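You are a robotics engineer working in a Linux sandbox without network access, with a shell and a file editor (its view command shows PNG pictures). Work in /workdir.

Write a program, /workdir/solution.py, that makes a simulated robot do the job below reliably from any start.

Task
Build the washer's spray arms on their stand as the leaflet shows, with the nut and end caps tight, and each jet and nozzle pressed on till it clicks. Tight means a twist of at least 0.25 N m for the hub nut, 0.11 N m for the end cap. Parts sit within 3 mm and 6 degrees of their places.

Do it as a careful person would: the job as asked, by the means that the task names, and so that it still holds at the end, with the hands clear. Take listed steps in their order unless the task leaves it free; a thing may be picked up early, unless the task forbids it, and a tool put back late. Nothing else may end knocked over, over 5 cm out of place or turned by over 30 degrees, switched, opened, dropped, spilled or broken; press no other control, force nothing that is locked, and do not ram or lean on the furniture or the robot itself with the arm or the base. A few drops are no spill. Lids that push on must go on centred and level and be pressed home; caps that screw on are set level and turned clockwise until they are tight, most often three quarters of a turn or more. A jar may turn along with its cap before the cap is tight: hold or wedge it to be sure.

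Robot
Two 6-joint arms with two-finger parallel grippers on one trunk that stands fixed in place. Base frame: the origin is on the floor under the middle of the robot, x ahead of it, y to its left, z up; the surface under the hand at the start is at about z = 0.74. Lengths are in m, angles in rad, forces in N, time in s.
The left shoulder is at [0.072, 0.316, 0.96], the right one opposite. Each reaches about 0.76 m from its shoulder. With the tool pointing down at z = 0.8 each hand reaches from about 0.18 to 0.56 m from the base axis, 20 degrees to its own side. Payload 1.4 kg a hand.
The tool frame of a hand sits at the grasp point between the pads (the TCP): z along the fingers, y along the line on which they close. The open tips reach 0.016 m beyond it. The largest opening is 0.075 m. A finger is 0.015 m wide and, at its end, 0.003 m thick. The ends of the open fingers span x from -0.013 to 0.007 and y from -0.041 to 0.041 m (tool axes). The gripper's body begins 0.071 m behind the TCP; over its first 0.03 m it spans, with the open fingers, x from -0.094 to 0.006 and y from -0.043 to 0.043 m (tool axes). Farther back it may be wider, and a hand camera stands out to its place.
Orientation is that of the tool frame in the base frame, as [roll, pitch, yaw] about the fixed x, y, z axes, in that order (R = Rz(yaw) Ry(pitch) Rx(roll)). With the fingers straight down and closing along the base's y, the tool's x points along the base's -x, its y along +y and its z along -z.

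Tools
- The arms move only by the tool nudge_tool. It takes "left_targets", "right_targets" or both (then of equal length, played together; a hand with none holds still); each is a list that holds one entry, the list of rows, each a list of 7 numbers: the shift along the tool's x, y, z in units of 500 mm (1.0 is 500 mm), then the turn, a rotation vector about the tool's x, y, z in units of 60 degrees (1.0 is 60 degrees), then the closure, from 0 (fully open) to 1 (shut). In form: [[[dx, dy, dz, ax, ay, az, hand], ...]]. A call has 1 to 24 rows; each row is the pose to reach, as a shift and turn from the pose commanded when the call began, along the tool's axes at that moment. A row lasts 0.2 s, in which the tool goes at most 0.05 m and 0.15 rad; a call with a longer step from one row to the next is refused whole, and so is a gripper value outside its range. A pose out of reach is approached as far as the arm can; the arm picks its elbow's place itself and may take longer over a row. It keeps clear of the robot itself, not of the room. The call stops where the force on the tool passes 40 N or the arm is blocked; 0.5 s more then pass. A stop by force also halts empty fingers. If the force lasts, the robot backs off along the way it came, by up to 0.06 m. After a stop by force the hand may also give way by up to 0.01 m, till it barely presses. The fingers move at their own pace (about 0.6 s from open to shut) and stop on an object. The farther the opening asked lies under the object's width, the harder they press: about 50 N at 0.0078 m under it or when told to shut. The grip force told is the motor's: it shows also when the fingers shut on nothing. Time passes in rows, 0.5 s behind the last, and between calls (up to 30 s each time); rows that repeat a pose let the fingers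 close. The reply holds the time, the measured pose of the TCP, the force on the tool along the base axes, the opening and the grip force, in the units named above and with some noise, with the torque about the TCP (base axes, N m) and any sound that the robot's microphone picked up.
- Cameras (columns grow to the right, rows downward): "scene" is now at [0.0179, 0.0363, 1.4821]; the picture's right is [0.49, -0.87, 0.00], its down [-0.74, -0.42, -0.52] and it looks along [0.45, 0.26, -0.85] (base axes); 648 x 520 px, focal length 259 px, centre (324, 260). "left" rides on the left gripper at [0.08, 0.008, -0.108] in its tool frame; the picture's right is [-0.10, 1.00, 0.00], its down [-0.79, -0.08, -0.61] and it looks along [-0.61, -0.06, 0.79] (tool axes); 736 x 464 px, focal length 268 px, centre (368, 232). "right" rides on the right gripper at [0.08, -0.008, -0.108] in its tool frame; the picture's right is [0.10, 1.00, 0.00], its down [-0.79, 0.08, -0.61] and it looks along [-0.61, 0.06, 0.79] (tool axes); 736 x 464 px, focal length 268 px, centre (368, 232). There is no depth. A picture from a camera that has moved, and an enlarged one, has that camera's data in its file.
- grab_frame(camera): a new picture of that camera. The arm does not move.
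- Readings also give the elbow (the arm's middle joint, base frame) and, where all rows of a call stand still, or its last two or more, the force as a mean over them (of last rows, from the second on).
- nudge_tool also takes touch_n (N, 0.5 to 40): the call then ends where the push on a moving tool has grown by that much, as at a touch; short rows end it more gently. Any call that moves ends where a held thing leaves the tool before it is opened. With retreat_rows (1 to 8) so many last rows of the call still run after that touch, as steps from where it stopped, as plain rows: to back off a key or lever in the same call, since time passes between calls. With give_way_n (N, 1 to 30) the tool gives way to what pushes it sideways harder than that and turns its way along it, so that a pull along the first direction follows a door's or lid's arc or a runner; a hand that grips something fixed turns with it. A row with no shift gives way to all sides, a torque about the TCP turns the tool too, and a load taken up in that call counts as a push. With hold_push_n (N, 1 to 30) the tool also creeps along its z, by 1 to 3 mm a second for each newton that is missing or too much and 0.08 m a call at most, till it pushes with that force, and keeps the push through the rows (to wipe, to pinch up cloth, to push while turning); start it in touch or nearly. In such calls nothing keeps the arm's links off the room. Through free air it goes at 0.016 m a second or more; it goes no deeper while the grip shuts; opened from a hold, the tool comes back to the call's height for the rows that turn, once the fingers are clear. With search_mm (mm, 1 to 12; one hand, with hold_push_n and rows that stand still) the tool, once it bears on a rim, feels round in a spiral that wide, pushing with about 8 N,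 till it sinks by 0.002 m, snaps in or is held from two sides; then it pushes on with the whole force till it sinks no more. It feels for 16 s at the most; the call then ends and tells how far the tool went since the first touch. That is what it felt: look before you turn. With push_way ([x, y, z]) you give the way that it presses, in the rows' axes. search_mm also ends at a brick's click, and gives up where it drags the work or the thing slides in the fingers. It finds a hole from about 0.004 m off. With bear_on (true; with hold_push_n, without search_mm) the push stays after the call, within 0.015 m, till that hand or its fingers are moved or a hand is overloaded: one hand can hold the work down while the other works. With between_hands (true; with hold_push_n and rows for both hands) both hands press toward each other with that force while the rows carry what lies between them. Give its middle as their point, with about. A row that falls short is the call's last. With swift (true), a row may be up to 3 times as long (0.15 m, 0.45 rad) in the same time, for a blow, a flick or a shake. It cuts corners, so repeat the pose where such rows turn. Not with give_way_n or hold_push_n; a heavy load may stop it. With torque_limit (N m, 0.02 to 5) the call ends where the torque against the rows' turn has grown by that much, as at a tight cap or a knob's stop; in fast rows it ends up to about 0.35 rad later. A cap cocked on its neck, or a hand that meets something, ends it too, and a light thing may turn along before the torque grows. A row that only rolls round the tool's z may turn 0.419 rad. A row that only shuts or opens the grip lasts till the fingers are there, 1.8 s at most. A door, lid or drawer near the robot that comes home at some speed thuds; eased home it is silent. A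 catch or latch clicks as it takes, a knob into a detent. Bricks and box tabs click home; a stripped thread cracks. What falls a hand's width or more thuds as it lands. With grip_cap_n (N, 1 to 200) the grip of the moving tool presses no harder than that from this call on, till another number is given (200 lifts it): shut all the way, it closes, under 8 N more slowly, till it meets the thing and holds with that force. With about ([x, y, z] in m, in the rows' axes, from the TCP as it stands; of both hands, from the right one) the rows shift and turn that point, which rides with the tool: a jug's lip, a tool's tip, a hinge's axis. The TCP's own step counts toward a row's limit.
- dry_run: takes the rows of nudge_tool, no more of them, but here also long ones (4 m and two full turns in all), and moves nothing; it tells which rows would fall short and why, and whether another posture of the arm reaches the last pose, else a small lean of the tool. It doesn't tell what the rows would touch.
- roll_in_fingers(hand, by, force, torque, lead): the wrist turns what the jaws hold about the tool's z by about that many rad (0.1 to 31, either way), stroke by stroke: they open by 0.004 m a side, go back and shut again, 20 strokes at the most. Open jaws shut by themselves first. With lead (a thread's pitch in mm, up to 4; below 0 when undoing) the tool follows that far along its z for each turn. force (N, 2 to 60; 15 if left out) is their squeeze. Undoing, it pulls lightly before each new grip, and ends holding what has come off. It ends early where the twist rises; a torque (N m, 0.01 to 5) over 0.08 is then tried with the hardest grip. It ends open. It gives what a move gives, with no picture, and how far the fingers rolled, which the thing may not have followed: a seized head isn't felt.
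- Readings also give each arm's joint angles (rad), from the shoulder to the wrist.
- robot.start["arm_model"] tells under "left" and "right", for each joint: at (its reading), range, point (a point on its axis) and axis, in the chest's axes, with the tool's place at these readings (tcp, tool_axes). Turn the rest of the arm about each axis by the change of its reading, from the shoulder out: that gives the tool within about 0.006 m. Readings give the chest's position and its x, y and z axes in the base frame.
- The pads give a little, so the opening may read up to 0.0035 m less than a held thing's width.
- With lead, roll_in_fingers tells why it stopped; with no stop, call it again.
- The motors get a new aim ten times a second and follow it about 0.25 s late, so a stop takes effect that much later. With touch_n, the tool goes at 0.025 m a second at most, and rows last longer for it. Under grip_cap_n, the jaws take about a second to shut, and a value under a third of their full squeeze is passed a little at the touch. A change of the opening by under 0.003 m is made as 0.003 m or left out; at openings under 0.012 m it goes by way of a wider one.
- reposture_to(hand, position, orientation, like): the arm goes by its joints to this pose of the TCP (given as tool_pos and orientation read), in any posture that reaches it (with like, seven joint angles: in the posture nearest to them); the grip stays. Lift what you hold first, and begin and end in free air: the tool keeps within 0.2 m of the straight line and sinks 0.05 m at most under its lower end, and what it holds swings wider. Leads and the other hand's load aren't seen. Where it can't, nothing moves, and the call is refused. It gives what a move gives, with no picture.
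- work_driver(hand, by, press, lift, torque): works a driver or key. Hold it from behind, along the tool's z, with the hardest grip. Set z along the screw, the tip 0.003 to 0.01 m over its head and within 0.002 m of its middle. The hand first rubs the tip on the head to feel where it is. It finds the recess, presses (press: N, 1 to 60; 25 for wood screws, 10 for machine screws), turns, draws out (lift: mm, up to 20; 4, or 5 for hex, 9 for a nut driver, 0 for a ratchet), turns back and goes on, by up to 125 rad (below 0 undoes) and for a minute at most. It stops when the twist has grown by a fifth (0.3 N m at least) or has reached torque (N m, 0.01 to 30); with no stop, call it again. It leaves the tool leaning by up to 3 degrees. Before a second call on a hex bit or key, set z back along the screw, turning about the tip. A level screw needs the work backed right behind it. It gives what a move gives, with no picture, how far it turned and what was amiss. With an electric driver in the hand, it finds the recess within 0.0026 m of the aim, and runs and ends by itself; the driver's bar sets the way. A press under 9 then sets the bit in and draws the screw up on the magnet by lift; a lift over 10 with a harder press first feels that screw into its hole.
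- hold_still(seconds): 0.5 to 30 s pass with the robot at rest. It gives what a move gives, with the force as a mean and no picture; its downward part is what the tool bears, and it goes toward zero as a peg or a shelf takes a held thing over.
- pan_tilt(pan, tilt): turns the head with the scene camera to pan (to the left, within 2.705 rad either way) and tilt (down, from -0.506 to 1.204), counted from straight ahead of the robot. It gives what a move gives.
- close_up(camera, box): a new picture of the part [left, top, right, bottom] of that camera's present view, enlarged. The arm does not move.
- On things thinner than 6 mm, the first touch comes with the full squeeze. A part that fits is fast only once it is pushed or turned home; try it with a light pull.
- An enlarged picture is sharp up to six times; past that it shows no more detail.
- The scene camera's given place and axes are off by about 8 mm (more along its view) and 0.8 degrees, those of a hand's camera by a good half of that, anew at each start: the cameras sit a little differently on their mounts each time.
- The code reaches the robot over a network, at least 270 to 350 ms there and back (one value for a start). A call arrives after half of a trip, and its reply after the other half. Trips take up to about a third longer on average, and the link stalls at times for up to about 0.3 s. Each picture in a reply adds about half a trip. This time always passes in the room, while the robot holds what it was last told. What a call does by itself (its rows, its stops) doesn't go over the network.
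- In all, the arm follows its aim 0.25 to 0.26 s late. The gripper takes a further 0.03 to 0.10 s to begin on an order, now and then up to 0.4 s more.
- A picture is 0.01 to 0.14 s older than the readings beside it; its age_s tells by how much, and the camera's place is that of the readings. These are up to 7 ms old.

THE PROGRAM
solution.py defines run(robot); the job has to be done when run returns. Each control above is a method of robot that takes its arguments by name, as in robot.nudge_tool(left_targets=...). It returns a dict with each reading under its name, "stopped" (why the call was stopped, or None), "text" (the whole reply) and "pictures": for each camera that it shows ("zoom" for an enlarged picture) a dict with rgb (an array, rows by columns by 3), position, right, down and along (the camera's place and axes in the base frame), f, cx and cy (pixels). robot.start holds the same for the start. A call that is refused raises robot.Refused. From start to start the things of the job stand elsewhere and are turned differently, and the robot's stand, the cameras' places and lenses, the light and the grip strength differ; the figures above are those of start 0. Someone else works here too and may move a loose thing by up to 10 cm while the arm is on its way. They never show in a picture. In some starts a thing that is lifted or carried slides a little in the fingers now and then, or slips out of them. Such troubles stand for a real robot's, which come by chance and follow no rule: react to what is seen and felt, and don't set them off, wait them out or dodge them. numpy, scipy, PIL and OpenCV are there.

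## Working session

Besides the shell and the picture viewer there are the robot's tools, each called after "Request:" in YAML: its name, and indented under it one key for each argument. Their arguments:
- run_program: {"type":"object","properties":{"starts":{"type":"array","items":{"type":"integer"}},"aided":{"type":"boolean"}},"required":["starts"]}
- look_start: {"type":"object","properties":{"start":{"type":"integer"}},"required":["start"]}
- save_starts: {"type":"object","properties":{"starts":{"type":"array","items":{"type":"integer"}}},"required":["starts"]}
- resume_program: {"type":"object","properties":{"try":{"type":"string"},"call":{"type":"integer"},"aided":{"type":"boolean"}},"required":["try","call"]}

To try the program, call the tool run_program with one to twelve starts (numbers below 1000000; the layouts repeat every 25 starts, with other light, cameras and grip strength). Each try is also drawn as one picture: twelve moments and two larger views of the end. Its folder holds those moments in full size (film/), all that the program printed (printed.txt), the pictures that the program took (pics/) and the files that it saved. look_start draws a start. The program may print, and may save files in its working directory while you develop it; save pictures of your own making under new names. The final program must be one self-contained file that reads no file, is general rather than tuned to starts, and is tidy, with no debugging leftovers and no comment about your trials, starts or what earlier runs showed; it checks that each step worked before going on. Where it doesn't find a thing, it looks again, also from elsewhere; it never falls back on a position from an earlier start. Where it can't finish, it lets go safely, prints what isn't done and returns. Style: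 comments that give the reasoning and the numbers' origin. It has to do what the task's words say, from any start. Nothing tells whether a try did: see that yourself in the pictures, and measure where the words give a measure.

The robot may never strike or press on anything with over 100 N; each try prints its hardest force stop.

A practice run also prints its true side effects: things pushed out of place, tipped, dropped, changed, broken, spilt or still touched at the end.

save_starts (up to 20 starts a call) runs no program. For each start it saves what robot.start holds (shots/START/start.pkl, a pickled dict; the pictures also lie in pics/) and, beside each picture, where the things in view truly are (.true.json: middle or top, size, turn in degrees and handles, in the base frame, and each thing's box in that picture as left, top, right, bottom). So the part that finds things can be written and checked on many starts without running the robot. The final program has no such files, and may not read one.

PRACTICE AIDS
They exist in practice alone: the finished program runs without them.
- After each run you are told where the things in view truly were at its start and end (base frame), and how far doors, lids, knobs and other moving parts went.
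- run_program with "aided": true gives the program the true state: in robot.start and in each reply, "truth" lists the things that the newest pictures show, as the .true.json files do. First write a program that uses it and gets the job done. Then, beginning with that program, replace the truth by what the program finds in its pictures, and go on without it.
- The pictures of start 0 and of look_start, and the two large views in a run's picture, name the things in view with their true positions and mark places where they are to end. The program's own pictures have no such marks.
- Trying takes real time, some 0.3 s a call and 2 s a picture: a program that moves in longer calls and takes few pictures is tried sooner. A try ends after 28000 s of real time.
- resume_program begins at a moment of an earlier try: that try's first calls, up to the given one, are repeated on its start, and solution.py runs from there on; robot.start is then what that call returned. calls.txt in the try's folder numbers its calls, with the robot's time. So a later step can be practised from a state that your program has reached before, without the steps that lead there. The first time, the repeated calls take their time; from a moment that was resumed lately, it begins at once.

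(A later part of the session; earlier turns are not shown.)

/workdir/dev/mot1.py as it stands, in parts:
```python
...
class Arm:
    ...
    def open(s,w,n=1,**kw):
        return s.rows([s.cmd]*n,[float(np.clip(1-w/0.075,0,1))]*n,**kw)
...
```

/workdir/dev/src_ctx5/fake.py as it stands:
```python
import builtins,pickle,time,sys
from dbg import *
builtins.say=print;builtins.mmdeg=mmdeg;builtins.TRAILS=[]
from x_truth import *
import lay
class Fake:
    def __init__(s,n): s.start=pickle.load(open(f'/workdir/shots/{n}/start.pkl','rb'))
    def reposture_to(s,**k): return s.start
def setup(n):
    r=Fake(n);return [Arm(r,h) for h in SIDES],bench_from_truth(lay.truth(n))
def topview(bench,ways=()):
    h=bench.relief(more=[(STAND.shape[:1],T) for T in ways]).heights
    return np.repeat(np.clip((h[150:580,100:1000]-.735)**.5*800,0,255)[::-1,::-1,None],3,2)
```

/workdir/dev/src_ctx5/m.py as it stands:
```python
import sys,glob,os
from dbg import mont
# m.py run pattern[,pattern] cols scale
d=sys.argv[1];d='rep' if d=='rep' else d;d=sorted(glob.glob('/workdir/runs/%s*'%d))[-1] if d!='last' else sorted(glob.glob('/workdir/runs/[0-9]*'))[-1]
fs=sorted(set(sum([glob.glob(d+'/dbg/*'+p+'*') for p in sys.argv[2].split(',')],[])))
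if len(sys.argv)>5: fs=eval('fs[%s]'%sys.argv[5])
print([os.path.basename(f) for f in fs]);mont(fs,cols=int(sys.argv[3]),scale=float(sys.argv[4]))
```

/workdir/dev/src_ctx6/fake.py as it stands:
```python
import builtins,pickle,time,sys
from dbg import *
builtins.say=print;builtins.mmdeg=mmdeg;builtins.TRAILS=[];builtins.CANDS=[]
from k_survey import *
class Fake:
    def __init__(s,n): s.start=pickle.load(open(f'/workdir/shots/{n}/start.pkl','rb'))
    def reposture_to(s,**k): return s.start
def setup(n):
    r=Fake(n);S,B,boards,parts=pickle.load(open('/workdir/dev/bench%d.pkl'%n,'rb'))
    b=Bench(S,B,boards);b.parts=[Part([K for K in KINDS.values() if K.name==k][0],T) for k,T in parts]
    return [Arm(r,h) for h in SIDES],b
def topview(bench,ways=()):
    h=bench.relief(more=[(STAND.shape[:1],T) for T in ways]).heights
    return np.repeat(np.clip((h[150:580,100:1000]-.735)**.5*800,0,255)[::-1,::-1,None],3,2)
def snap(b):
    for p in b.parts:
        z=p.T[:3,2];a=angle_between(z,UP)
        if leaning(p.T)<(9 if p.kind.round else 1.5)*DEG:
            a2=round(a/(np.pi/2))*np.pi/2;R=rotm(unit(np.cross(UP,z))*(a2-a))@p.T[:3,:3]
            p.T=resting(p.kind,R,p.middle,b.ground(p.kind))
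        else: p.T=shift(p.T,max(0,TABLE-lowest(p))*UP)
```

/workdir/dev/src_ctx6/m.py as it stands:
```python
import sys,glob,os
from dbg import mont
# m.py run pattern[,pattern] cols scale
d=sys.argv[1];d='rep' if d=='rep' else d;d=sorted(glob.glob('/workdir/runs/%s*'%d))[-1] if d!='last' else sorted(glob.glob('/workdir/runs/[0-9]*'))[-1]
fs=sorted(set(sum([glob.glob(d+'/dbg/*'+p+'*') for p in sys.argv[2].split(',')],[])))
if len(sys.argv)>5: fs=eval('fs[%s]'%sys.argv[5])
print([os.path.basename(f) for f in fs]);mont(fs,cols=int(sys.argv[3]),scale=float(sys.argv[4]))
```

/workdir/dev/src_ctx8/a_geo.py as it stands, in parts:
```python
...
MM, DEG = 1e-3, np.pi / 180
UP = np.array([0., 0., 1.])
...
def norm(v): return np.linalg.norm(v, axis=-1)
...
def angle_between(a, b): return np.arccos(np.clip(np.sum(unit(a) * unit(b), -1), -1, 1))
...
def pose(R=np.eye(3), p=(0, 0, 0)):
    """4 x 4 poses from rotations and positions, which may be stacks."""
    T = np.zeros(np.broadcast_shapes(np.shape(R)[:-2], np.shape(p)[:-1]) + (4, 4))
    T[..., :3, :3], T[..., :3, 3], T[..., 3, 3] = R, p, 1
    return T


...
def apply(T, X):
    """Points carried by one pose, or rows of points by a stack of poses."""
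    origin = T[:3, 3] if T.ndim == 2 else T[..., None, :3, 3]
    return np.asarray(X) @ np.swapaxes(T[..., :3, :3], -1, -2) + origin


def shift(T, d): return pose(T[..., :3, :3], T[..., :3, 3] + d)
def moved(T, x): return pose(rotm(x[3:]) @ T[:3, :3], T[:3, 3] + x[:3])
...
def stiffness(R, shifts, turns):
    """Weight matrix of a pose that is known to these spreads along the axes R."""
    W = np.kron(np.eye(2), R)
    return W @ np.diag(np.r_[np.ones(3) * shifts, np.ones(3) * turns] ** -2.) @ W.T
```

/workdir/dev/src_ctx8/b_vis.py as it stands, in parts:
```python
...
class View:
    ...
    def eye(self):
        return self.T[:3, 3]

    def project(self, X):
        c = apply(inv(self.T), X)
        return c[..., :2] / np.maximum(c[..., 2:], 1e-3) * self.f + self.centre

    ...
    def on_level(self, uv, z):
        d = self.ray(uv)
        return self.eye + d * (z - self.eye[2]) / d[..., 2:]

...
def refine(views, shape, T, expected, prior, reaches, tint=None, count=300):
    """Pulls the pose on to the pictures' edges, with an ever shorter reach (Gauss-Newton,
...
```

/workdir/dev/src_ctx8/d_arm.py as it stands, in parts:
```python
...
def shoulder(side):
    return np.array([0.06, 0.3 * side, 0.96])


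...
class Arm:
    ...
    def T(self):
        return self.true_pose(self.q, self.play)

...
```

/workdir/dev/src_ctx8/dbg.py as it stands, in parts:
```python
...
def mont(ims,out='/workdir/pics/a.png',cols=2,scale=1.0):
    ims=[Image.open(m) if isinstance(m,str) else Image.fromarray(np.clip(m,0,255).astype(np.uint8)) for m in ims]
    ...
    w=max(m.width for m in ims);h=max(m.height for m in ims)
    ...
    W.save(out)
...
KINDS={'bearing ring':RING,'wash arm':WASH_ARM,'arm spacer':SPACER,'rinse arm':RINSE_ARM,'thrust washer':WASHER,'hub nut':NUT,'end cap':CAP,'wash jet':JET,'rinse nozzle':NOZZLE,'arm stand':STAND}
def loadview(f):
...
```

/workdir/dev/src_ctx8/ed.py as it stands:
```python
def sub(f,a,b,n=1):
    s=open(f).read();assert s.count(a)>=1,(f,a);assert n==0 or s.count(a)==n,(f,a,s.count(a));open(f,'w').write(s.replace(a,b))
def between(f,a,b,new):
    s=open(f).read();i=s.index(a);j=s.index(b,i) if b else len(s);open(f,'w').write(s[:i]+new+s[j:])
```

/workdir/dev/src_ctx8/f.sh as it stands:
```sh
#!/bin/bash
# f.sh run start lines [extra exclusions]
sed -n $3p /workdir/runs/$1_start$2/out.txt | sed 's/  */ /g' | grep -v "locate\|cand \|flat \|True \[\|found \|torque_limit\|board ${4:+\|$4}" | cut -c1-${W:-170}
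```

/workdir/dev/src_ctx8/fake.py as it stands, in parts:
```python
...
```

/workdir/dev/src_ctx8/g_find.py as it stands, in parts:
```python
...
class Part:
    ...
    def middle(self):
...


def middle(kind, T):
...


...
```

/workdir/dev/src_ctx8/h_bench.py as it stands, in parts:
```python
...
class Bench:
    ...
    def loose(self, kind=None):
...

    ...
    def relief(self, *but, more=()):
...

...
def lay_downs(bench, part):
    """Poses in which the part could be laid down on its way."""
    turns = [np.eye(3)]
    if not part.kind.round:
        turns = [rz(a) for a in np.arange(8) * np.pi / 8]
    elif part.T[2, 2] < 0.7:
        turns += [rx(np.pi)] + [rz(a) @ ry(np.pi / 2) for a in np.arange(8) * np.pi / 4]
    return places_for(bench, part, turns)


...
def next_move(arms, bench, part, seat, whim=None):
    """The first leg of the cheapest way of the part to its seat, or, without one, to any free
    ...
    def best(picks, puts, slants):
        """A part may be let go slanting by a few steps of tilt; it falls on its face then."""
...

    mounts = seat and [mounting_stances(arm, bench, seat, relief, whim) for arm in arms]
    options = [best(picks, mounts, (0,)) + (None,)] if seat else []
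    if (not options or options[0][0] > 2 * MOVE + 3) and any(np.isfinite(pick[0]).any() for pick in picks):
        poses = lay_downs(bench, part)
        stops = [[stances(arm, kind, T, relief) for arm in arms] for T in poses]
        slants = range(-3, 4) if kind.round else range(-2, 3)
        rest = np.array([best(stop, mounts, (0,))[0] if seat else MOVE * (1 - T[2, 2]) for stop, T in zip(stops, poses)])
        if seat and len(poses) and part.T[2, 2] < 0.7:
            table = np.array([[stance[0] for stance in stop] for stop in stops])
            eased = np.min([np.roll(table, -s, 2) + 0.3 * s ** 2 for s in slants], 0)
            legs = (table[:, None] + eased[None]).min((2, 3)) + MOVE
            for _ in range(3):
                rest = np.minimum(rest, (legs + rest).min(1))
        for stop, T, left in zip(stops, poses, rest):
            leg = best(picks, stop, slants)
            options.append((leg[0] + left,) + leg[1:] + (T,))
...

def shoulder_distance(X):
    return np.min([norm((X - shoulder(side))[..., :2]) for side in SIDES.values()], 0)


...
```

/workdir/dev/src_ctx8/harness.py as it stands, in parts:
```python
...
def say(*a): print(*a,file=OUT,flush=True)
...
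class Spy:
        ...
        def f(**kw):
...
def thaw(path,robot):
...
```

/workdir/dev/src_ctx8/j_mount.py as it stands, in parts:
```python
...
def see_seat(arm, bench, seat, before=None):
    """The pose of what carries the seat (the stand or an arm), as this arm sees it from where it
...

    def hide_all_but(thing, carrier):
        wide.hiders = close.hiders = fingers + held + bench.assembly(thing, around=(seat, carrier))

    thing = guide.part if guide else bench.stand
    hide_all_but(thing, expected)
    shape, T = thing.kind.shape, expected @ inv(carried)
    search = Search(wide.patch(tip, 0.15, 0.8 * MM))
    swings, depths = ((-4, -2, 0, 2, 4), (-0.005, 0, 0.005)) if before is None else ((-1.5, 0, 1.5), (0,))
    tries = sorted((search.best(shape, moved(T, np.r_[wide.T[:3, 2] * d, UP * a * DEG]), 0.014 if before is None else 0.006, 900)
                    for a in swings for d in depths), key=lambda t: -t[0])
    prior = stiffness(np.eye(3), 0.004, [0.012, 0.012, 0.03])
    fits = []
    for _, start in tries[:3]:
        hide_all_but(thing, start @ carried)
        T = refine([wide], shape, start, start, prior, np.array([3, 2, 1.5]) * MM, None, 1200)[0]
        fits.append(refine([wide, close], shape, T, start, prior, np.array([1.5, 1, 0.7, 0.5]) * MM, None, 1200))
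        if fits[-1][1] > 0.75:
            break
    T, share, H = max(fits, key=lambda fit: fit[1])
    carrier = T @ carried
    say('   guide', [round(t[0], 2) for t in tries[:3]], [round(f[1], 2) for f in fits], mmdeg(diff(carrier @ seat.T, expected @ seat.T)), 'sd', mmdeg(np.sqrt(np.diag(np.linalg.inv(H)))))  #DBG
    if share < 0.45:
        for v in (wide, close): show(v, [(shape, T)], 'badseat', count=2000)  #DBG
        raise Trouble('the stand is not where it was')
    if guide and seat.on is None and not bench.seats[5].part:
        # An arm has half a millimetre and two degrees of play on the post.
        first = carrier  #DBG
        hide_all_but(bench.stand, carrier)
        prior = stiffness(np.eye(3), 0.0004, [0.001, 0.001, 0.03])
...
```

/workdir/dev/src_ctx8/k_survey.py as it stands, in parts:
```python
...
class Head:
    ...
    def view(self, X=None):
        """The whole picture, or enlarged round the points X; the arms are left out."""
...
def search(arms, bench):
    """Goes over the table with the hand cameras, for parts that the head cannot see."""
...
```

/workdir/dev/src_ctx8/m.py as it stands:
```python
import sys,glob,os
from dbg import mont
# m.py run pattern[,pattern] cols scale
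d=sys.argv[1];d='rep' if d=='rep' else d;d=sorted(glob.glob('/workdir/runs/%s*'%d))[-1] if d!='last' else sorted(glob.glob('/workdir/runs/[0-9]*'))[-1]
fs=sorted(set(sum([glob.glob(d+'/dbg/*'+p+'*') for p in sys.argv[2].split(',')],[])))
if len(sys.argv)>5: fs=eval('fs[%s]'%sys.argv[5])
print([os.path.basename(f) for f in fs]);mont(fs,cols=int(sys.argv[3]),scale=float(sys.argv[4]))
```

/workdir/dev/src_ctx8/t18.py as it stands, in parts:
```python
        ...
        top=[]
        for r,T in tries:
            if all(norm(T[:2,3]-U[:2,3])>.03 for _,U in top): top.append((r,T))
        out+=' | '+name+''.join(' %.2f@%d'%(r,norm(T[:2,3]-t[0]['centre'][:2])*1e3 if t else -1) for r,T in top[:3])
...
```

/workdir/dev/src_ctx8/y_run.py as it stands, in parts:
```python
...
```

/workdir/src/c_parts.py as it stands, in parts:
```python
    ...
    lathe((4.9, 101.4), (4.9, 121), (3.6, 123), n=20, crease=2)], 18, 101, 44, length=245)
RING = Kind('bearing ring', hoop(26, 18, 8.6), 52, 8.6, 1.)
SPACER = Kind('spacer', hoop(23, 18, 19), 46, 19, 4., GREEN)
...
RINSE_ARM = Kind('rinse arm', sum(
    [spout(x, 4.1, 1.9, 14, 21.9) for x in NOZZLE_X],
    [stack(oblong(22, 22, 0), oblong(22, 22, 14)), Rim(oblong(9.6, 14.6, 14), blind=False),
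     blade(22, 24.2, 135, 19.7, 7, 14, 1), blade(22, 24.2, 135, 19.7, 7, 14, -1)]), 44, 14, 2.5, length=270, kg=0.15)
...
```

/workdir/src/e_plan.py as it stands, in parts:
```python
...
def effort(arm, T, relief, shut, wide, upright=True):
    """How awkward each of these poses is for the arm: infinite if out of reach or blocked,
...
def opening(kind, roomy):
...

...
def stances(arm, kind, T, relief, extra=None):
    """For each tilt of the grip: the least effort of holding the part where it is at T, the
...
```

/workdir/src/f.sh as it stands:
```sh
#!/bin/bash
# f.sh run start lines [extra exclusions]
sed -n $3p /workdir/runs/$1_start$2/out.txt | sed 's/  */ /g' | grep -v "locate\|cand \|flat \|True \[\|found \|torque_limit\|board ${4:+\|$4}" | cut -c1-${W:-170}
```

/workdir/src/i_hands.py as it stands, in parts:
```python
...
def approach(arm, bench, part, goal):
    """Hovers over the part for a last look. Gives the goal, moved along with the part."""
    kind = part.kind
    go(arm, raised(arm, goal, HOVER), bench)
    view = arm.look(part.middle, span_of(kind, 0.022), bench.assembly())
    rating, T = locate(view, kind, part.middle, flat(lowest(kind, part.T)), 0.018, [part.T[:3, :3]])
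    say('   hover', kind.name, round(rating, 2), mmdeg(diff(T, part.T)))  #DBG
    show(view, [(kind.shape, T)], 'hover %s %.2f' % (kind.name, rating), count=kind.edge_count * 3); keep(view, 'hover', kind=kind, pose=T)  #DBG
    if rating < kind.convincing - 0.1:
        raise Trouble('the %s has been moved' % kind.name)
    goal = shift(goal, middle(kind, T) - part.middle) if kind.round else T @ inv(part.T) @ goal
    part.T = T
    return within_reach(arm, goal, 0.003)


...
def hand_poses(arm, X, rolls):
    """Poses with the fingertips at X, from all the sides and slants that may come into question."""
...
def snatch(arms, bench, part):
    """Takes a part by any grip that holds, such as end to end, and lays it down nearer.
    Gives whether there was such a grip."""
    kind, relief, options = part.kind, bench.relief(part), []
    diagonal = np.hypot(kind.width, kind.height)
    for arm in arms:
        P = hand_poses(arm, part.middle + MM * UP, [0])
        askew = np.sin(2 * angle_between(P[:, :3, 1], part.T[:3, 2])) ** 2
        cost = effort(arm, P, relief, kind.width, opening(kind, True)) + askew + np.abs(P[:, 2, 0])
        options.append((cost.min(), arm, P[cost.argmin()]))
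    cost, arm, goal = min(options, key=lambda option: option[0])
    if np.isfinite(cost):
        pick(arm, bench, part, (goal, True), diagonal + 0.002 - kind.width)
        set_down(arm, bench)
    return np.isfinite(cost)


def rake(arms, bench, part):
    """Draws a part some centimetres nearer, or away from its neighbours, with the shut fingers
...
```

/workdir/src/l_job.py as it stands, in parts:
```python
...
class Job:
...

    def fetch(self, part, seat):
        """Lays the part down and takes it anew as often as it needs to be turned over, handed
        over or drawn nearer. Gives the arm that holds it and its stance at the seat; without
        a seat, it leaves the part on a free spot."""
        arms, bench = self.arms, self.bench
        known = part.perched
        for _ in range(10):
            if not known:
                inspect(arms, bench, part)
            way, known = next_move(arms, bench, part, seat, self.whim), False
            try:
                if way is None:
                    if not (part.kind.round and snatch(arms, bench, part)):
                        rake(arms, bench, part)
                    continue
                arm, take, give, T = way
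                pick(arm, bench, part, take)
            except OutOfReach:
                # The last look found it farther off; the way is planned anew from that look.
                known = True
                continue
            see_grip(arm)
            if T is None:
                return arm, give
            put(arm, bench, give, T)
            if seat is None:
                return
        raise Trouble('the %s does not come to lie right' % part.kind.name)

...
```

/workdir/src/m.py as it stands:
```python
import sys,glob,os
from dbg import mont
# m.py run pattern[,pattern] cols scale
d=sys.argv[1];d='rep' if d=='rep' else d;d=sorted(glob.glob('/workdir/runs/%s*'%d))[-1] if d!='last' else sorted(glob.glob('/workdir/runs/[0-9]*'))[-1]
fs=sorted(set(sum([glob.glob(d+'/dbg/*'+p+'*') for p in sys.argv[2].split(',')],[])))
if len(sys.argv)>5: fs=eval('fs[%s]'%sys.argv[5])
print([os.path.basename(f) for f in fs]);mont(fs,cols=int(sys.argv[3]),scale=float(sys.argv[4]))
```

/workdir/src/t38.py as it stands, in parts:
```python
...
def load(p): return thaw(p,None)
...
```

```bash
cd /workdir/src; ls ../runs/030_start13/dbg | awk -F_ '$1>=905 && $1<=945' | tr '\n' ' '; python - <<'E'
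from fake import *
import glob
fs=[f for f in sorted(glob.glob('/workdir/runs/030_start13/dbg/*')) if 905<=int(f.split('/')[-1][:4])<=930]
mont(fs[-4:],cols=2)
L=pickle.load(open('/workdir/runs/030_start13/log.pkl','rb'))
for n,name,kw,r in L:
    if 910<=n<=940:
        j=[(t['centre'],t['tilt']) for t in r.get('truth') or [] if t['name']=='wash jet' and t['centre'][2]<.78]
        print(n,name,r.get('left_tool_pos'),r.get('left_orientation'),r.get('left_grip_width'),j)
E
```

```text
0914_353_inspect_jet_0.93.jpg 0917_355_hover_jet_0.96.jpg 0939_357_bench.jpg 0943_358_inspect_jet_0.71.jpg 910 nudge_tool [0.3155, -0.1772, 0.8449] [3.117, 0.386, 2.084] 0.0175 [([0.732, 0.144, 0.752], 27)]
911 nudge_tool [0.3155, -0.1771, 0.8449] [3.117, 0.386, 2.084] 0.0367 [([0.732, 0.144, 0.752], 27)]
912 nudge_tool [0.3176, -0.1748, 0.8809] [3.117, 0.379, 2.086] 0.0367 [([0.732, 0.144, 0.752], 27)]
913 nudge_tool [0.6998, 0.1551, 0.8374] [3.07, 0.834, 2.882] 0.0367 [([0.732, 0.144, 0.752], 27)]
914 close_up None None None [([0.732, 0.144, 0.752], 27)]
915 nudge_tool [0.6996, 0.155, 0.8369] [3.07, 0.834, 2.882] 0.0367 [([0.732, 0.144, 0.752], 27)]
916 nudge_tool [0.7146, 0.1353, 0.8256] [3.098, 0.946, 3.017] 0.0367 [([0.732, 0.144, 0.752], 27)]
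917 close_up None None None [([0.732, 0.144, 0.752], 27)]
918 nudge_tool [0.716, 0.1386, 0.784] [3.091, 0.955, 3.007] 0.0367 [([0.732, 0.144, 0.752], 27)]
919 nudge_tool [0.7247, 0.1371, 0.8005] [3.061, 0.993, 2.969] 0.0367 [([0.732, 0.144, 0.752], 27)]
920 nudge_tool [0.7178, 0.1391, 0.7873] [3.04, 0.962, 2.944] 0.0367 [([0.732, 0.144, 0.752], 27)]
921 nudge_tool [0.7186, 0.1382, 0.79] [3.04, 0.967, 2.945] 0.0367 [([0.732, 0.144, 0.752], 27)]
922 nudge_tool [0.7232, 0.1367, 0.798] [3.044, 0.986, 2.946] 0.0367 [([0.732, 0.144, 0.752], 27)]
923 nudge_tool [0.7212, 0.1375, 0.7876] [3.042, 0.972, 2.946] 0.0367 [([0.732, 0.144, 0.752], 27)]
924 nudge_tool [0.7168, 0.1392, 0.7806] [3.041, 0.953, 2.944] 0.0367 [([0.732, 0.144, 0.752], 27)]
925 nudge_tool [0.7165, 0.1398, 0.7791] [3.04, 0.953, 2.946] 0.0367 [([0.732, 0.144, 0.752], 27)]
926 nudge_tool [0.7159, 0.1396, 0.7771] [3.04, 0.95, 2.944] 0.0367 [([0.732, 0.144, 0.752], 27)]
927 nudge_tool [0.7176, 0.1391, 0.7788] [3.04, 0.958, 2.944] 0.0 [([0.798, 0.23, 0.75], 90)]
928 nudge_tool [0.7178, 0.1385, 0.7804] [3.038, 0.96, 2.944] 0.0371 [([0.856, 0.329, 0.75], 90)]
929 nudge_tool [0.7156, 0.139, 0.8272] [3.038, 0.948, 2.941] 0.0371 [([0.859, 0.335, 0.75], 90)]
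930 reposture_to [0.7155, 0.1393, 0.8253] [3.037, 0.946, 2.943] 0.0371 [([0.859, 0.335, 0.75], 90)]
931 nudge_tool [0.2904, 0.5842, 1.2475] [3.121, 1.11, -2.25] 0.0371 [([0.859, 0.335, 0.75], 90)]
932 nudge_tool [0.1415, 0.5109, 1.2695] [3.14, 1.152, -1.946] 0.0371 [([0.859, 0.335, 0.75], 90)]
933 grab_frame None None None [([0.859, 0.335, 0.75], 90)]
934 close_up None None None [([0.859, 0.335, 0.75], 90)]
935 close_up None None None [([0.859, 0.335, 0.75], 90)]
936 close_up None None None [([0.859, 0.335, 0.75], 90)]
937 close_up None None None [([0.859, 0.335, 0.75], 90)]
938 close_up None None None [([0.859, 0.335, 0.75], 90)]
939 close_up None None None [([0.859, 0.335, 0.75], 90)]
940 reposture_to [0.1414, 0.5111, 1.2691] [3.141, 1.15, -1.943] 0.0371 [([0.859, 0.335, 0.75], 90)]
```

View /workdir/pics/a.png

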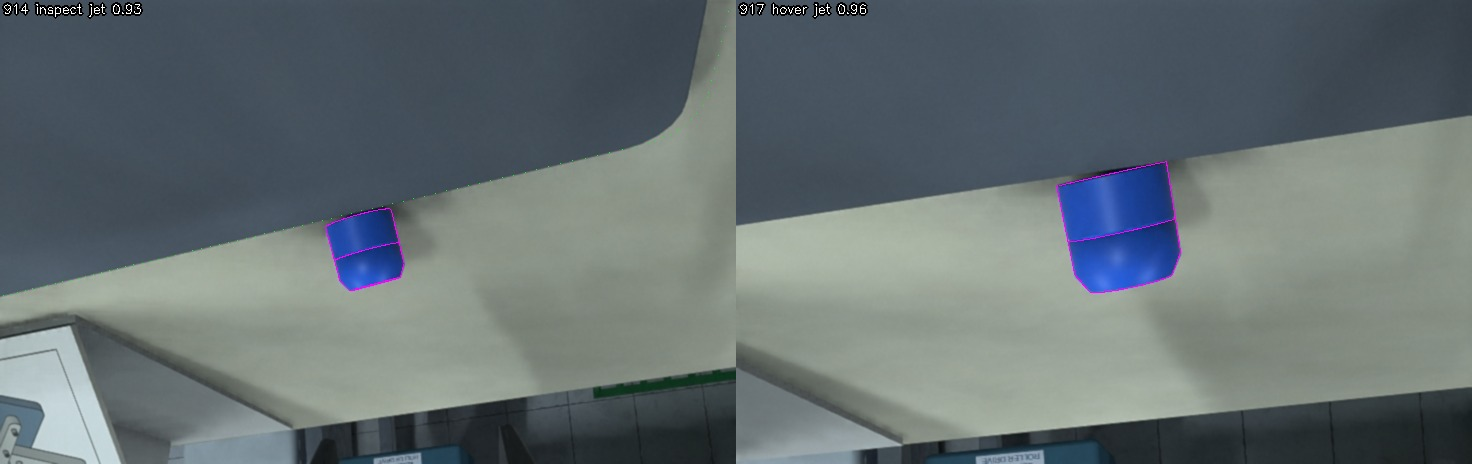

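```bash
cd /workdir/src; ls ../runs/030_start13/ck | tr '\n' ' '; cat > t39.py <<'E'
from t38 import *
job=load('/workdir/runs/030_start13/ck/0929.pkl');b=job.bench
for p in b.loose(): print(p.kind.name,p.middle,p.T[:3,2],[norm((p.middle-shoulder(s))[:2]).round(3) for s in(1,-1)])
for part in b.loose():
  if shoulder_distance(part.middle)>.6:
    kind=part.kind;rel=b.relief(part)
    for arm in job.arms:
      for depth in (0,3,5,7):
        o=[]
        for rise in (0,3,6,9):
            P=hand_poses(arm,part.middle+rise*MM*UP,[0]);P=shift(P,depth*MM*P[:,:3,2])
            c=effort(arm,P,rel,kind.width,opening(kind,True));i=c.argmin()
            o.append((c[i].round(1),round(angle_between(P[i,:3,2],-UP)/DEG),int(np.isfinite(c).sum())))
        print(kind.name,arm.hand,depth,o)
E
python t39.py
```

```text
0062.pkl 0083.pkl 0090.pkl 0112.pkl 0154.pkl 0186.pkl 0208.pkl 0266.pkl 0294.pkl 0325.pkl 0457.pkl 0519.pkl 0597.pkl 0694.pkl 0711.pkl 0814.pkl 0845.pkl 0882.pkl 0912.pkl 0929.pkl 0943.pkl 0956.pkl 0969.pkl 0982.pkl 0995.pkl jet [0.731  0.1465 0.7539] [0.4286 0.0691 0.9008] [0.688, 0.806]
nozzle [ 0.4958 -0.4853  0.757 ] [-0.  0.  1.] [0.898, 0.474]
nozzle [ 0.3577 -0.3633  0.749 ] [-0.  0.  1.] [0.727, 0.304]
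nozzle [ 0.571  -0.5076  0.757 ] [-0.  0.  1.] [0.956, 0.552]
nozzle [ 0.7008 -0.6438  0.749 ] [ 0. -0. -1.] [1.141, 0.727]
jet left 0 [(0.3, 52, 43), (0.2, 54, 47), (0.2, 54, 53), (0.2, 56, 58)]
jet left 3 [(0.3, 52, 36), (0.3, 52, 45), (0.2, 54, 46), (0.2, 54, 56)]
jet left 5 [(0.4, 50, 20), (0.3, 52, 39), (0.2, 54, 43), (0.2, 54, 54)]
jet left 7 [(0.3, 52, 18), (0.3, 52, 31), (0.3, 54, 41), (0.3, 54, 41)]
jet right 0 [(inf, 10, 0), (inf, 10, 0), (inf, 10, 0), (inf, 10, 0)]
jet right 3 [(inf, 10, 0), (inf, 10, 0), (inf, 10, 0), (inf, 10, 0)]
jet right 5 [(inf, 10, 0), (inf, 10, 0), (inf, 10, 0), (inf, 10, 0)]
jet right 7 [(inf, 10, 0), (inf, 10, 0), (inf, 10, 0), (inf, 10, 0)]
nozzle left 0 [(inf, 10, 0), (inf, 10, 0), (inf, 10, 0), (inf, 10, 0)]
nozzle left 3 [(inf, 10, 0), (inf, 10, 0), (inf, 10, 0), (inf, 10, 0)]
nozzle left 5 [(inf, 10, 0), (inf, 10, 0), (inf, 10, 0), (inf, 10, 0)]
nozzle left 7 [(inf, 10, 0), (inf, 10, 0), (inf, 10, 0), (inf, 10, 0)]
nozzle right 0 [(inf, 10, 0), (inf, 10, 0), (inf, 10, 0), (inf, 10, 0)]
nozzle right 3 [(inf, 10, 0), (inf, 10, 0), (inf, 10, 0), (inf, 10, 0)]
nozzle right 5 [(inf, 10, 0), (inf, 10, 0), (inf, 10, 0), (inf, 10, 0)]
nozzle right 7 [(inf, 10, 0), (inf, 10, 0), (inf, 10, 0), (inf, 10, 0)]
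```

```bash
cd /workdir/src; cat > /tmp/e.py <<'E'
from ed import *
sub('h_bench.py',"    elif part.T[2, 2] < 0.7:","    elif part.T[2, 2] < 0.97:")
sub('h_bench.py',"len(poses) and part.T[2, 2] < 0.7:","len(poses) and part.T[2, 2] < 0.97:")
sub('i_hands.py',"""    for arm in arms:
        P = hand_poses(arm, part.middle + MM * UP, [0])
""","""    for arm, depth in itertools.product(arms, (6, 3)):
        # Fingertips that end at the middle would squirt the part out.
        P = hand_poses(arm, part.middle + 2 * MM * UP, [0]) @ pose(p=[0, 0, depth * MM])
""")
sub('i_hands.py',"+ askew + np.abs(P[:, 2, 0])","+ askew + np.abs(P[:, 2, 0]) - depth / 2")
E
PYTHONPATH=. python /tmp/e.py; grep -n SETBACK ../runs/030_start13/out.txt | cut -c1-90; W=170 ./f.sh 030 13 '130,260' "stand \[\|truth\|settle\|calib" | head -60
```

```text
156:SETBACK the bearing ring is not where it was [('fill', 2292), ('fetch', 2232), ('inspe
271:SETBACK the fingers missed the bearing ring [('fill', 2292), ('fetch', 2240), ('pick',
457:SETBACK the spacer is not where it was [('fill', 2292), ('fetch', 2232), ('inspect', 1
772:SETBACK the end cap does not go on [('fill', 2293), ('mount', 1812)]
873:SETBACK the end cap does not go on [('fill', 2293), ('mount', 1812)]
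982:SETBACK the stand is not where it was [('fill', 2293), ('mount', 1796), ('line_up', 17
1177:SETBACK the fingers missed the jet [('fill', 2292), ('fetch', 2236), ('snatch', 1599)
1206:SETBACK no hand can get at the jet [('fill', 2292), ('fetch', 2237), ('rake', 1623)]
1235:SETBACK no hand can get at the jet [('fill', 2292), ('fetch', 2237), ('rake', 1623)]
1264:SETBACK no hand can get at the jet [('fill', 2292), ('fetch', 2237), ('rake', 1623)]
1293:SETBACK no hand can get at the jet [('fill', 2292), ('fetch', 2237), ('rake', 1623)]
1322:SETBACK no hand can get at the jet [('fill', 2292), ('fetch', 2237), ('rake', 1623)]
1351:SETBACK no hand can get at the jet [('fill', 2292), ('fetch', 2237), ('rake', 1623)]
1377:    say('SETBACK', trouble, [(f.name, f.lineno) for f in traceback.extract_tb(trouble
 post 0.0179 [ 0.9 0.2 -0.5 0.9 0.2 0.5]
 dragged [17.5 2. -1.7 0.6 -2.9 -1.2] [15.3, 3.7, 2.5] 0.0187
 dragged [15.8 1.6 -1.3 0.7 -3.6 -1. ] [17.6, 3.2, 0.4] 0.0187
 dragged [30.4 3. 1.6 1.3 -6.6 -2.1] [23.2, 2.2, -0.2] 0.0187
 dragged [24.7 4.8 1.3 -0.2 -6. 3.3] [21.5, 3.8, -4.7] 0.0183
 dragged [ 4.4 -0.7 -1.4 -1. -1.3 2.5] [19.9, 4.2, -6.6] 0.0183
 dragged [-2.3 -1.7 -1. -0.6 0.5 0.2] [19.2, 4.6, -7.2] 0.0179
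 dragged [-5.2 -2.1 -0.8 -0.1 1.1 -1.2] [20.9, 2.5, -5.1] 0.0179
 dragged [-3. -0.8 -0.7 0.3 1.1 -0.7] [18.8, 2.0, -7.8] 0.0179
 dragged [-4.1 1.7 0.2 0.2 1. 0.4] [18.8, 3.5, -8.0] 0.0179
 dragged [-4.6 1.6 0. 0.2 1.1 0.4] [19.8, 3.9, -7.6] 0.0179
=== checkpoint placed call 83 t 174
---- seat 0 bearing ring
 inspect bearing ring 0.18 [ 17.2 -14.7 10. ] [-0.4296 -0.0652 0.9007] ground 0.7469
 inspect bearing ring 0.24 [-11. 22.8 1.5] [-0.0838 0.3061 0.9483] ground 0.7412
SETBACK the bearing ring is not where it was [('fill', 2292), ('fetch', 2232), ('inspect', 1479)]
=== checkpoint setback call 90 t 191
```

```bash
cd /workdir/src; W=170 ./f.sh 030 13 '255,272' "stand \[\|truth\|calib"; W=170 ./f.sh 030 13 '425,457' "stand \[\|truth\|calib\|settle";  W=170 ./f.sh 030 13 '975,982' "stand \[\|truth\|calib\|settle"; python - <<'E'
from fake import *
import glob
fs=[f for f in sorted(glob.glob('/workdir/runs/030_start13/dbg/*')) if int(f.split('/')[-1][:4]) in (87,90,104,107,108,109) or 190<=int(f.split('/')[-1][:4])<=208 or 'badseat' in f]
fs=[f for f in fs if 'bench' not in f]
print([f[-30:] for f in fs])
mont(fs,cols=3,scale=.75)
L=pickle.load(open('/workdir/runs/030_start13/log.pkl','rb'))
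for nm in ('bearing ring','arm spacer'):
  last=None
  for n,name,kw,r in L:
    j=[(t['centre'],t['tilt']) for t in r.get('truth') or [] if t['name']==nm]
    if j and j!=last and n<(113 if nm[0]=='b' else 230): print(nm,n,j);last=j
E
```

```text
 inspect bearing ring 0.97 [1.4 4.3 3.2] [-0.0161 -0.0121 0.9998] ground 0.7427
 plan bearing ring 6.4 left tilts [35, 35] roomy 1 1 to None
 hover bearing ring 0.94 [ 0.2 0. 3.7 0.2 -0.9 0. ]
 settle [ 4.5 1.5 0. 0.2 -0.9 0. ] [ 0. 0. 0. -1.12 0. 1.55]
 settled [ 1. -0.3 0. -0.7 0.1 0. ] high 8.8
 dip 8.8 -> [-0.9 0.3 0.8] [-2.3, -0.8, 3.1]
 shut 0.0 42.5 [ 0.3 0.4 1.1 0.7 -0.5 -1.5]
SETBACK the fingers missed the bearing ring [('fill', 2292), ('fetch', 2240), ('pick', 1532)]
=== checkpoint setback call 112 t 236
 dip -6.2 -> [ 0. -0.1 -4.3] [3.8, -7.9, -4.3]
 dip 10.7 -> [-0.3 0.8 5.8] [-4.1, 7.2, -1.8]
 dip 5.8 -> [-1.1 2.1 -1.5] [-5.5, 11.5, -2.7]
 entered [-1.1 2.1 40.5] [-5.5, 11.5, -2.7] 0.0476
 lowered [-2.3 1.7 0.2] [0.5, -0.6, 1.0] 0.0476
 guide [0.84, 0.84, 0.78] [0.87] [-1.2 -1.6 1.3 -0.3 -0.1 0. ] sd [0.2 0.2 0.1 0.1 0.1 0.1]
 mounted wash arm 0.64 0.78 [-0. -0.3 -1.1 0.1 0.3 -0.1] [0.58 0.67 0.68 0.63 0.54 0.38 0.14 0.13 0.13 0.14 0.09 0.12 0.1 0.1 0.11 0.09 0.07]
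=== checkpoint wash arm call 186 t 358
---- seat 2 spacer
 inspect spacer 0.96 [-4.5 0.3 -1.2] [-0.0114 0.0061 0.9999] ground 0.7465
 rake -0.6 right [-47.2 16.4 0. ] tilt 54 [ 0.4485 0.8938 -0. ]
 hover spacer 0.96 [-3.5 5.8 3.7 -0.7 -0.5 0.1]
 raked [-48. 18.1 -9.2 0.1 -0. 0.1]
 inspect spacer 0.96 [ 34. -12.4 -7.2] [-0.0075 0.0043 1. ] ground 0.7442
 rake -0.7 right [-47.3 16.1 0. ] tilt 54 [ 0.4435 0.8963 -0. ]
 hover spacer 0.97 [-6. 4.3 2.8 -0.8 -0.5 -0.1]
 raked [-47.7 15.9 -8.8 -0. 0.1 -0.1]
 inspect spacer 0.54 [ 23.4 -14. 5.9] [ 0.2701 -0.4229 0.865 ] ground 0.7464
SETBACK the spacer is not where it was [('fill', 2292), ('fetch', 2232), ('inspect', 1479)]
 hover end cap 0.87 [ 0.6 -0.6 1.4 0.5 -0. -0.2]
 dip 9.6 -> [-0.5 0.4 -1.5] [-4.2, 2.3, 2.1]
 shut 0.0269 54.4 [ 0.4 -0. -1.4 0.3 1. -0.1]
 grip end cap 0.87 0.88 change [ 0.3 0.5 -0.4 0.1 0.7 0.3] middle [-0.7 0.5 10.4] sd [0.2 0.1 0.2 0.2 0.1 1.2] width 0.0269
 guide [0.78, 0.75, 0.74] [0.41, 0.35, 0.37] [ 3.9 0.5 -9.6 -0.3 0.1 0.1] sd [0.4 0.3 1.1 0.3 0.4 0.1]
SETBACK the stand is not where it was [('fill', 2293), ('mount', 1796), ('line_up', 1754), ('see_seat', 1703)]
['_inspect_bearing_ring_0.24.jpg', '92_058_inspect_spacer_0.96.jpg', '0195_060_hover_spacer_0.96.jpg', '00_062_inspect_spacer_0.96.jpg', '0203_064_hover_spacer_0.97.jpg', '08_066_inspect_spacer_0.54.jpg', 'art13/dbg/0711_280_badseat.jpg', 'art13/dbg/0711_281_badseat.jpg']
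bearing ring 1 [([0.546, 0.227, 0.752], 17)]
bearing ring 86 [([0.536, 0.305, 0.744], 0)]
bearing ring 110 [([0.557, 0.294, 0.744], 0)]
bearing ring 111 [([0.558, 0.293, 0.744], 0)]
arm spacer 1 [([0.709, -0.524, 0.757], 0)]
arm spacer 197 [([0.698, -0.517, 0.766], 23)]
arm spacer 198 [([0.704, -0.52, 0.757], 0)]
arm spacer 205 [([0.693, -0.516, 0.768], 29)]
arm spacer 206 [([0.7, -0.52, 0.757], 0)]
```

View /workdir/pics/a.png

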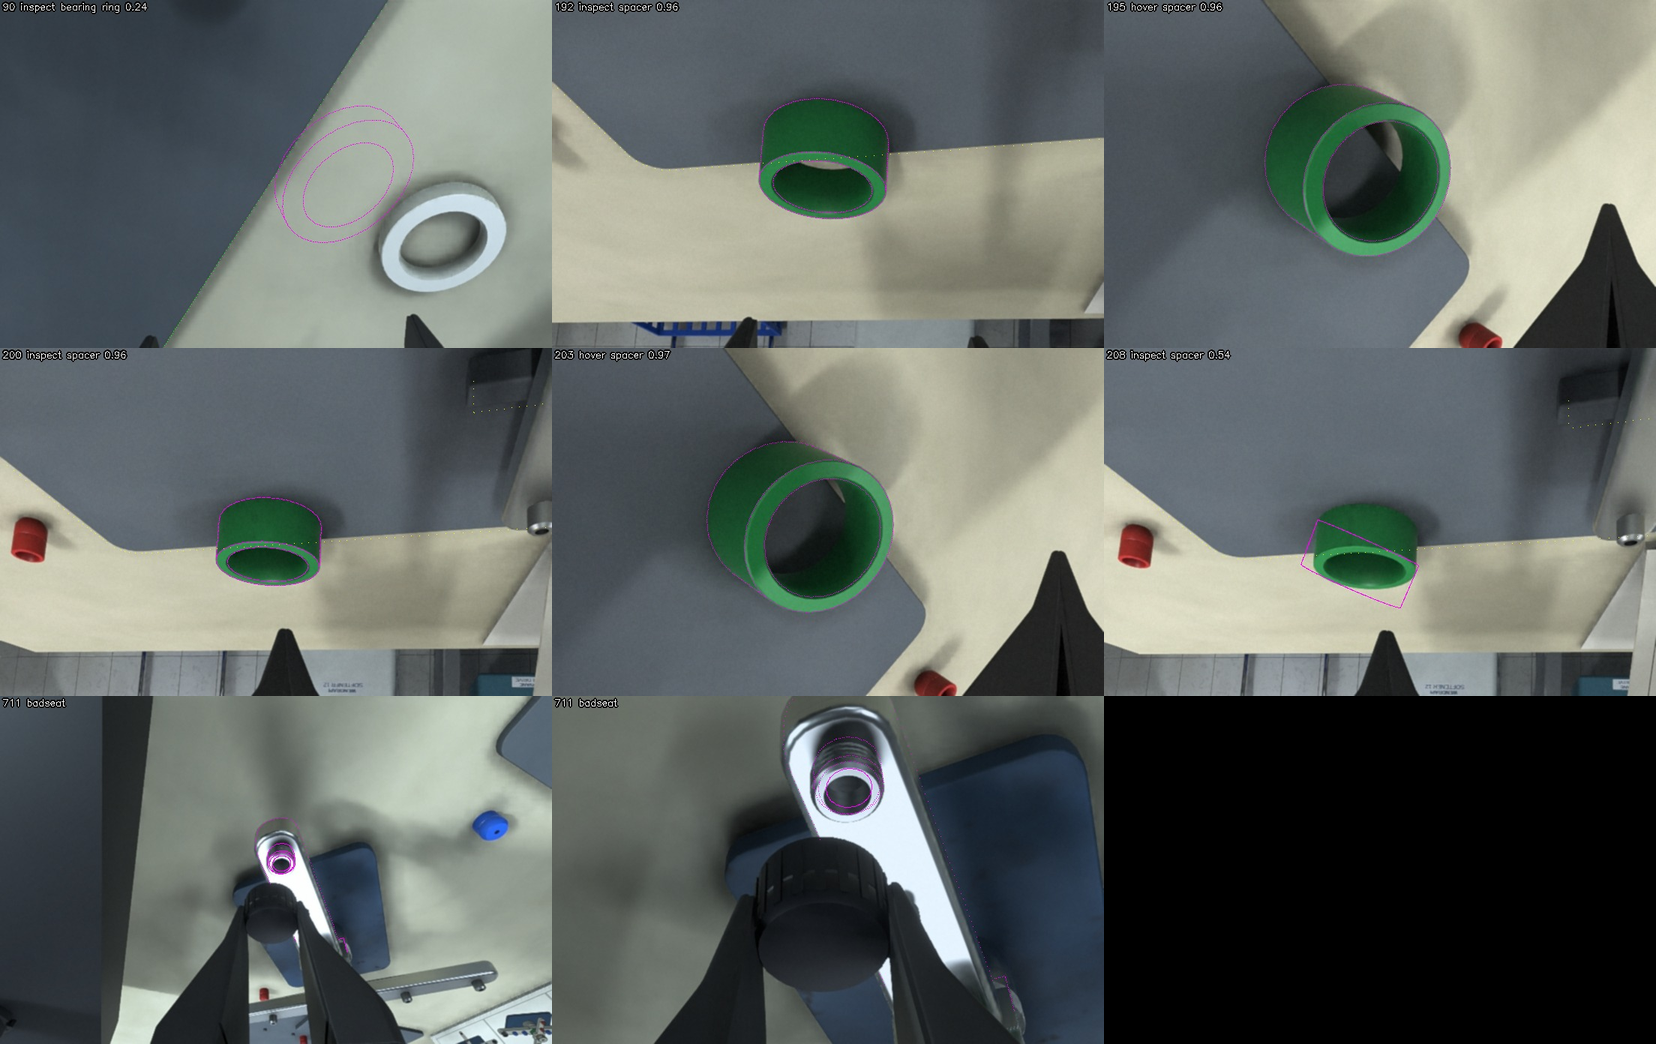

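```bash
cd /workdir/src; cat > t40.py <<'E'
from fake import *
import collections,os
NAME={K.name:n for n,K in KINDS.items()};res=collections.defaultdict(list)
for d in sorted(sum([glob.glob('/workdir/runs/%s_start*'%r) for r in sys.argv[1].split(',')],[])):
    if not os.path.exists(d+'/log.pkl'): continue
    L={n:r for n,_,_,r in pickle.load(open(d+'/log.pkl','rb'))}
    for f in sorted(glob.glob(d+'/views/*_hover.pkl')):
        v,y=loadview(f);k=y['kind'];n=int(f[-14:-10]);T=y['pose']
        half={'wash arm':.015,'rinse arm':.011,'bearing ring':.0045}.get(k.name,k.height/2)
        a=[t for t in L[n].get('truth') or [] if t['name']==NAME[k.name] and norm(np.array(t['centre'])-middle(k,T))<.015]
        if not a: continue
        P=refine([v],k.shape,T,T,stiffness(np.eye(3),0.01,0.05),np.array([2,1.5,1,.7,.5])*MM,k.tint,300)[0]
        e=apply(P,[0,0,half])-a[0]['centre'];res[k.name].append((e[2],apply(T,[0,0,half])[2]-a[0]['centre'][2],norm(e[:2])))
for k,v in res.items():
    v=np.array(v)*1e3;print(k,len(v),'free',np.median(v[:,0]).round(1),'used',np.median(v[:,1]).round(1),np.sort(v[:,1]).round(0).astype(int))
E
python t40.py 028,029,030;  W=170 ./f.sh 030 13 '458,560' "stand \[\|truth\|calib\|settle" | head -12; cat > t39.py <<'E'
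from t38 import *
job=load('/workdir/runs/030_start13/ck/0186.pkl');b=job.bench
sp=b.loose(SPACER)[0];sp.T=pose(p=[.709,-.524,.748])
print(next_move(job.arms,b,sp,b.seats[2]) is not None)
b.parts.remove(b.loose(RINSE_ARM)[0])
print(next_move(job.arms,b,sp,b.seats[2]) is not None)
E
python t39.py
```

```text
bearing ring 7 free 0.9 used 0.9 [0 0 1 1 3 4 4]
wash arm 8 free -0.9 used -0.6 [-2 -1 -1 -1 -1 -1  0  0]
spacer 11 free 1.5 used 1.4 [-3 -2 -2 -1  1  1  2  3  4  5  7]
rinse arm 8 free -0.9 used -0.5 [-2 -2 -1 -1  0  0  2  3]
thrust washer 6 free 0.5 used 0.4 [0 0 0 0 1 1]
hub nut 7 free -1.0 used 0.1 [-1 -1  0  0  1  1  1]
end cap 16 free 2.3 used 2.2 [1 1 1 1 2 2 2 2 2 2 3 3 3 4 4 5]
jet 21 free 0.8 used 0.7 [0 0 0 0 0 0 0 0 1 1 1 1 1 1 1 2 2 2 2 2 3]
nozzle 16 free 0.5 used -1.0 [-3 -3 -1 -1 -1 -1 -1 -1 -1 -1 -1  0  0  0  1  2]
=== checkpoint setback call 208 t 418
 inspect spacer 0.96 [-7.9 2.7 3.4] [-0.0171 0.0033 0.9998] ground 0.751
 hover spacer 0.96 [ 2.6 2.7 0.9 -0.2 -0.9 -0.3]
 dip 6.8 -> [-0.1 0. -2.2] [-5.5, 2.3, 3.0]
 dip 9.5 -> [ 0.1 0.3 -2.5] [-7.5, 2.5, 3.7]
 shut 0.0449 55.3 [ 0.1 0.3 -2.5 0.2 0.3 0.1]
 dip 8.7 -> [-1.6 6.4 -1.3] [-0.4, 1.2, 3.5]
 put [-1.5 6.2 -1.1 1.3 0.6 -0.2]
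 inspect spacer 0.97 [ 0.2 0.2 -0. ] [-0.004 0.011 0.9999] ground 0.737
 plan spacer 3.6 right tilts [10, 10] roomy 1 1 to None
False
   plan spacer 8.6 right tilts [55, 50] roomy 1 1 to (array([ 0.26, -0.62,  0.74]), array([0., 0., 1.]))
True
```

```bash
cd /workdir/src; cat > /tmp/e.py <<'E'
from ed import *
between('j_mount.py',"    swings, depths =","    prior = stiffness(np.eye(3), 0.004, [0.012","""    swings, reach = ((-4, -2, 0, 2, 4), 0.014) if before is None else ((-1.5, 0, 1.5), 0.006)
    rating = lambda t: t[0]
    tries = [max((search.best(shape, moved(T, np.r_[wide.T[:3, 2] * d * MM, UP * a * DEG]), reach, 900) for a in swings), key=rating)
             for d in (0, -3, 3, -6, 6, -10, 10)]
    tries[before is not None:] = sorted(tries[before is not None:], key=rating, reverse=True)
""")
sub('j_mount.py',"in tries[:3]:\n        hide","in tries:\n        hide")
sub('j_mount.py',"for t in tries[:3]]","for t in tries]")
sub('c_parts.py',"52, 8.6, 1.)","52, 8.6, 0.)")
sub('i_hands.py',"""    goal = shift(goal, middle(kind, T) - part.middle) if kind.round""","""    # The size in the picture tells the height only to 2 mm, and a grip too high is worse than one too low.
    X = middle(kind, T)
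    T = shift(T, view.on_level(view.project(X), min(X[2], (X[2] + part.middle[2]) / 2)) - X)
    goal = shift(goal, middle(kind, T) - part.middle) if kind.round""")
sub('h_bench.py',"""def shoulder_distance(X):""",'''def blocker(arms, bench, part):
    """A neighbour that keeps the hands from a part and can itself be taken, or None."""
    for other in sorted(bench.loose(), key=lambda other: norm(other.middle - part.middle)):
        if other is not part and norm(other.middle - part.middle) < 0.17 + other.kind.radius:
            relief = bench.relief(part, other)
            freed = any(np.isfinite(stances(arm, part.kind, part.T, relief)[0]).any() for arm in arms)
            if freed and next_move(arms, bench, other, None):
                return other


def shoulder_distance(X):''')
sub('l_job.py',"""                    if not (part.kind.round and snatch(arms, bench, part)):
                        rake(arms, bench, part)
                    continue""","""                    self.get_at(part)
                    continue""")
sub('l_job.py',"""    def fetch(self, part, seat):""",'''    def get_at(self, part):
        """Does something about a part that allows none of the usual grips."""
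        arms, bench = self.arms, self.bench
        if part.kind.round and snatch(arms, bench, part):
            return
        other = blocker(arms, bench, part)
        say('   blocker', other and other.kind.name)  #DBG
        if other:
            self.fetch(other, None)
        else:
            rake(arms, bench, part)

    def fetch(self, part, seat):''')
E
PYTHONPATH=. python /tmp/e.py; ./mk.sh y_run.py; python lint.py; cat > r3.py <<'E'
from replay import *
S,robot,job=load('030_start13',694)
import pickle
b=job.bench;arm=job.arms[0] if not job.arms[0].parked else job.arms[1]
S2,_,j2=None,None,S.thaw('/workdir/runs/030_start13/ck/0711.pkl',robot)
arm=[a for a in j2.arms if a.held][0];b=j2.bench;S.STATE['n']=709
S.see_seat(arm,b,b.seats[7])
E
python r3.py
```

```text
twice []
   guide [0.76, 0.75, 0.75, 0.74, 0.72, 0.72, 0.68] [0.9] [ 1.7  3.4 -1.3  0.3  0.1 -0. ] sd [0.3 0.2 0.5 0.2 0.2 0.1]
```

```bash
cd /workdir/src; W=150 ./f.sh 030 0 '300,318' "stand \[\|calib\|settle"; grep -n "SETBACK\|found end cap\|found jet" ../runs/030_start0/out.txt | cut -c1-90 | sed -n 1,60p;  python m.py 030_start0 '_grip_rinse,0264,0263' 3 0.8
```

```text
 inspect rinse arm 0.33 [ 0.9 6. -0.5] [ 0.0298 -0.0383 0.9988] ground 0.7541
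 inspect rinse arm 0.57 [ 4. 3.8 -2.7] [ 0.0546 -0.0899 0.9945] ground 0.7516
 plan rinse arm 7.0 right tilts [34, 35] roomy 1 1 to (array([0.24, 0.02, 0.74]), array([0., 0., 1.]))
 hover rinse arm 0.39 [-0.1 -6.1 -2.5 -0.2 0.7 0.1]
 dip 12.2 -> [1.4 0.4 2. ] [-1.2, -1.4, 1.7]
 dip 2.0 -> [-0.4 -0.8 -3.8] [-6.9, -3.6, 2.2]
 shut 0.0445 49.6 [-0.4 -0.1 -3.8 0.4 1.1 -0.5]
 grip rinse arm 0.21 0.45 change [-0.4 4.7 -1.4 1.3 0.3 0.5] middle [-1. 4.8 9.8] sd [0.4 0.2 0.2 0.5 0.3 0.2] width 0.0441
SETBACK the rinse arm is no longer in the fingers [('fill', 2292), ('fetch', 2245), ('see_grip', 1497)]
=== checkpoint setback call 267 t 532
26:   found jet 0.9 [0.5358 0.3908 0.749 ] 6
27:   found jet 0.9 [0.5318 0.5835 0.7602] 8
28:   found jet 0.84 [0.4855 0.5041 0.757 ] 3
90:   found end cap 0.95 [0.2555 0.4942 0.749 ] 1
91:   found end cap 0.86 [0.4947 0.5732 0.757 ] 0
158:   found jet 0.9 [0.2454 0.5597 0.749 ] 2
317:SETBACK the rinse arm is no longer in the fingers [('fill', 2292), ('fetch', 2245), ('
340:   found jet 0.91 [0.534  0.3897 0.7548] 6
341:   found jet 0.87 [0.4853 0.504  0.757 ] 4
342:   found jet 0.84 [0.5327 0.5846 0.757 ] 4
382:   found end cap 0.87 [0.4948 0.5734 0.757 ] 1
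613:SETBACK found no end cap [('fill', 2289)]
629:   found jet 0.91 [0.5366 0.3915 0.749 ] 5
630:   found jet 0.86 [0.4858 0.5044 0.757 ] 4
631:   found jet 0.83 [0.5324 0.5842 0.757 ] 3
700:   found jet 0.91 [0.2441 0.5595 0.749 ] 2
707:   found end cap 0.92 [0.2519 0.4925 0.749 ] 2
713:SETBACK the end cap has been moved [('fill', 2292), ('fetch', 2240), ('pick', 1520), (
729:   found jet 0.91 [0.5368 0.3916 0.749 ] 4
730:   found jet 0.88 [0.4877 0.5064 0.757 ] 3
731:   found jet 0.83 [0.5329 0.5846 0.757 ] 3
754:   found end cap 0.96 [0.3431 0.4802 0.749 ] 0
883:SETBACK found no jet [('fill', 2289)]
937:   found jet 0.93 [0.2442 0.5586 0.749 ] 2
['0267_092_grip_rinse_arm_0.21.jpg', '0297_099_grip_rinse_arm_0.72.jpg', '0299_101_grip_rinse_arm_0.73.jpg', '0320_107_grip_rinse_arm_0.57.jpg', '0324_113_grip_rinse_arm_0.67.jpg']
```

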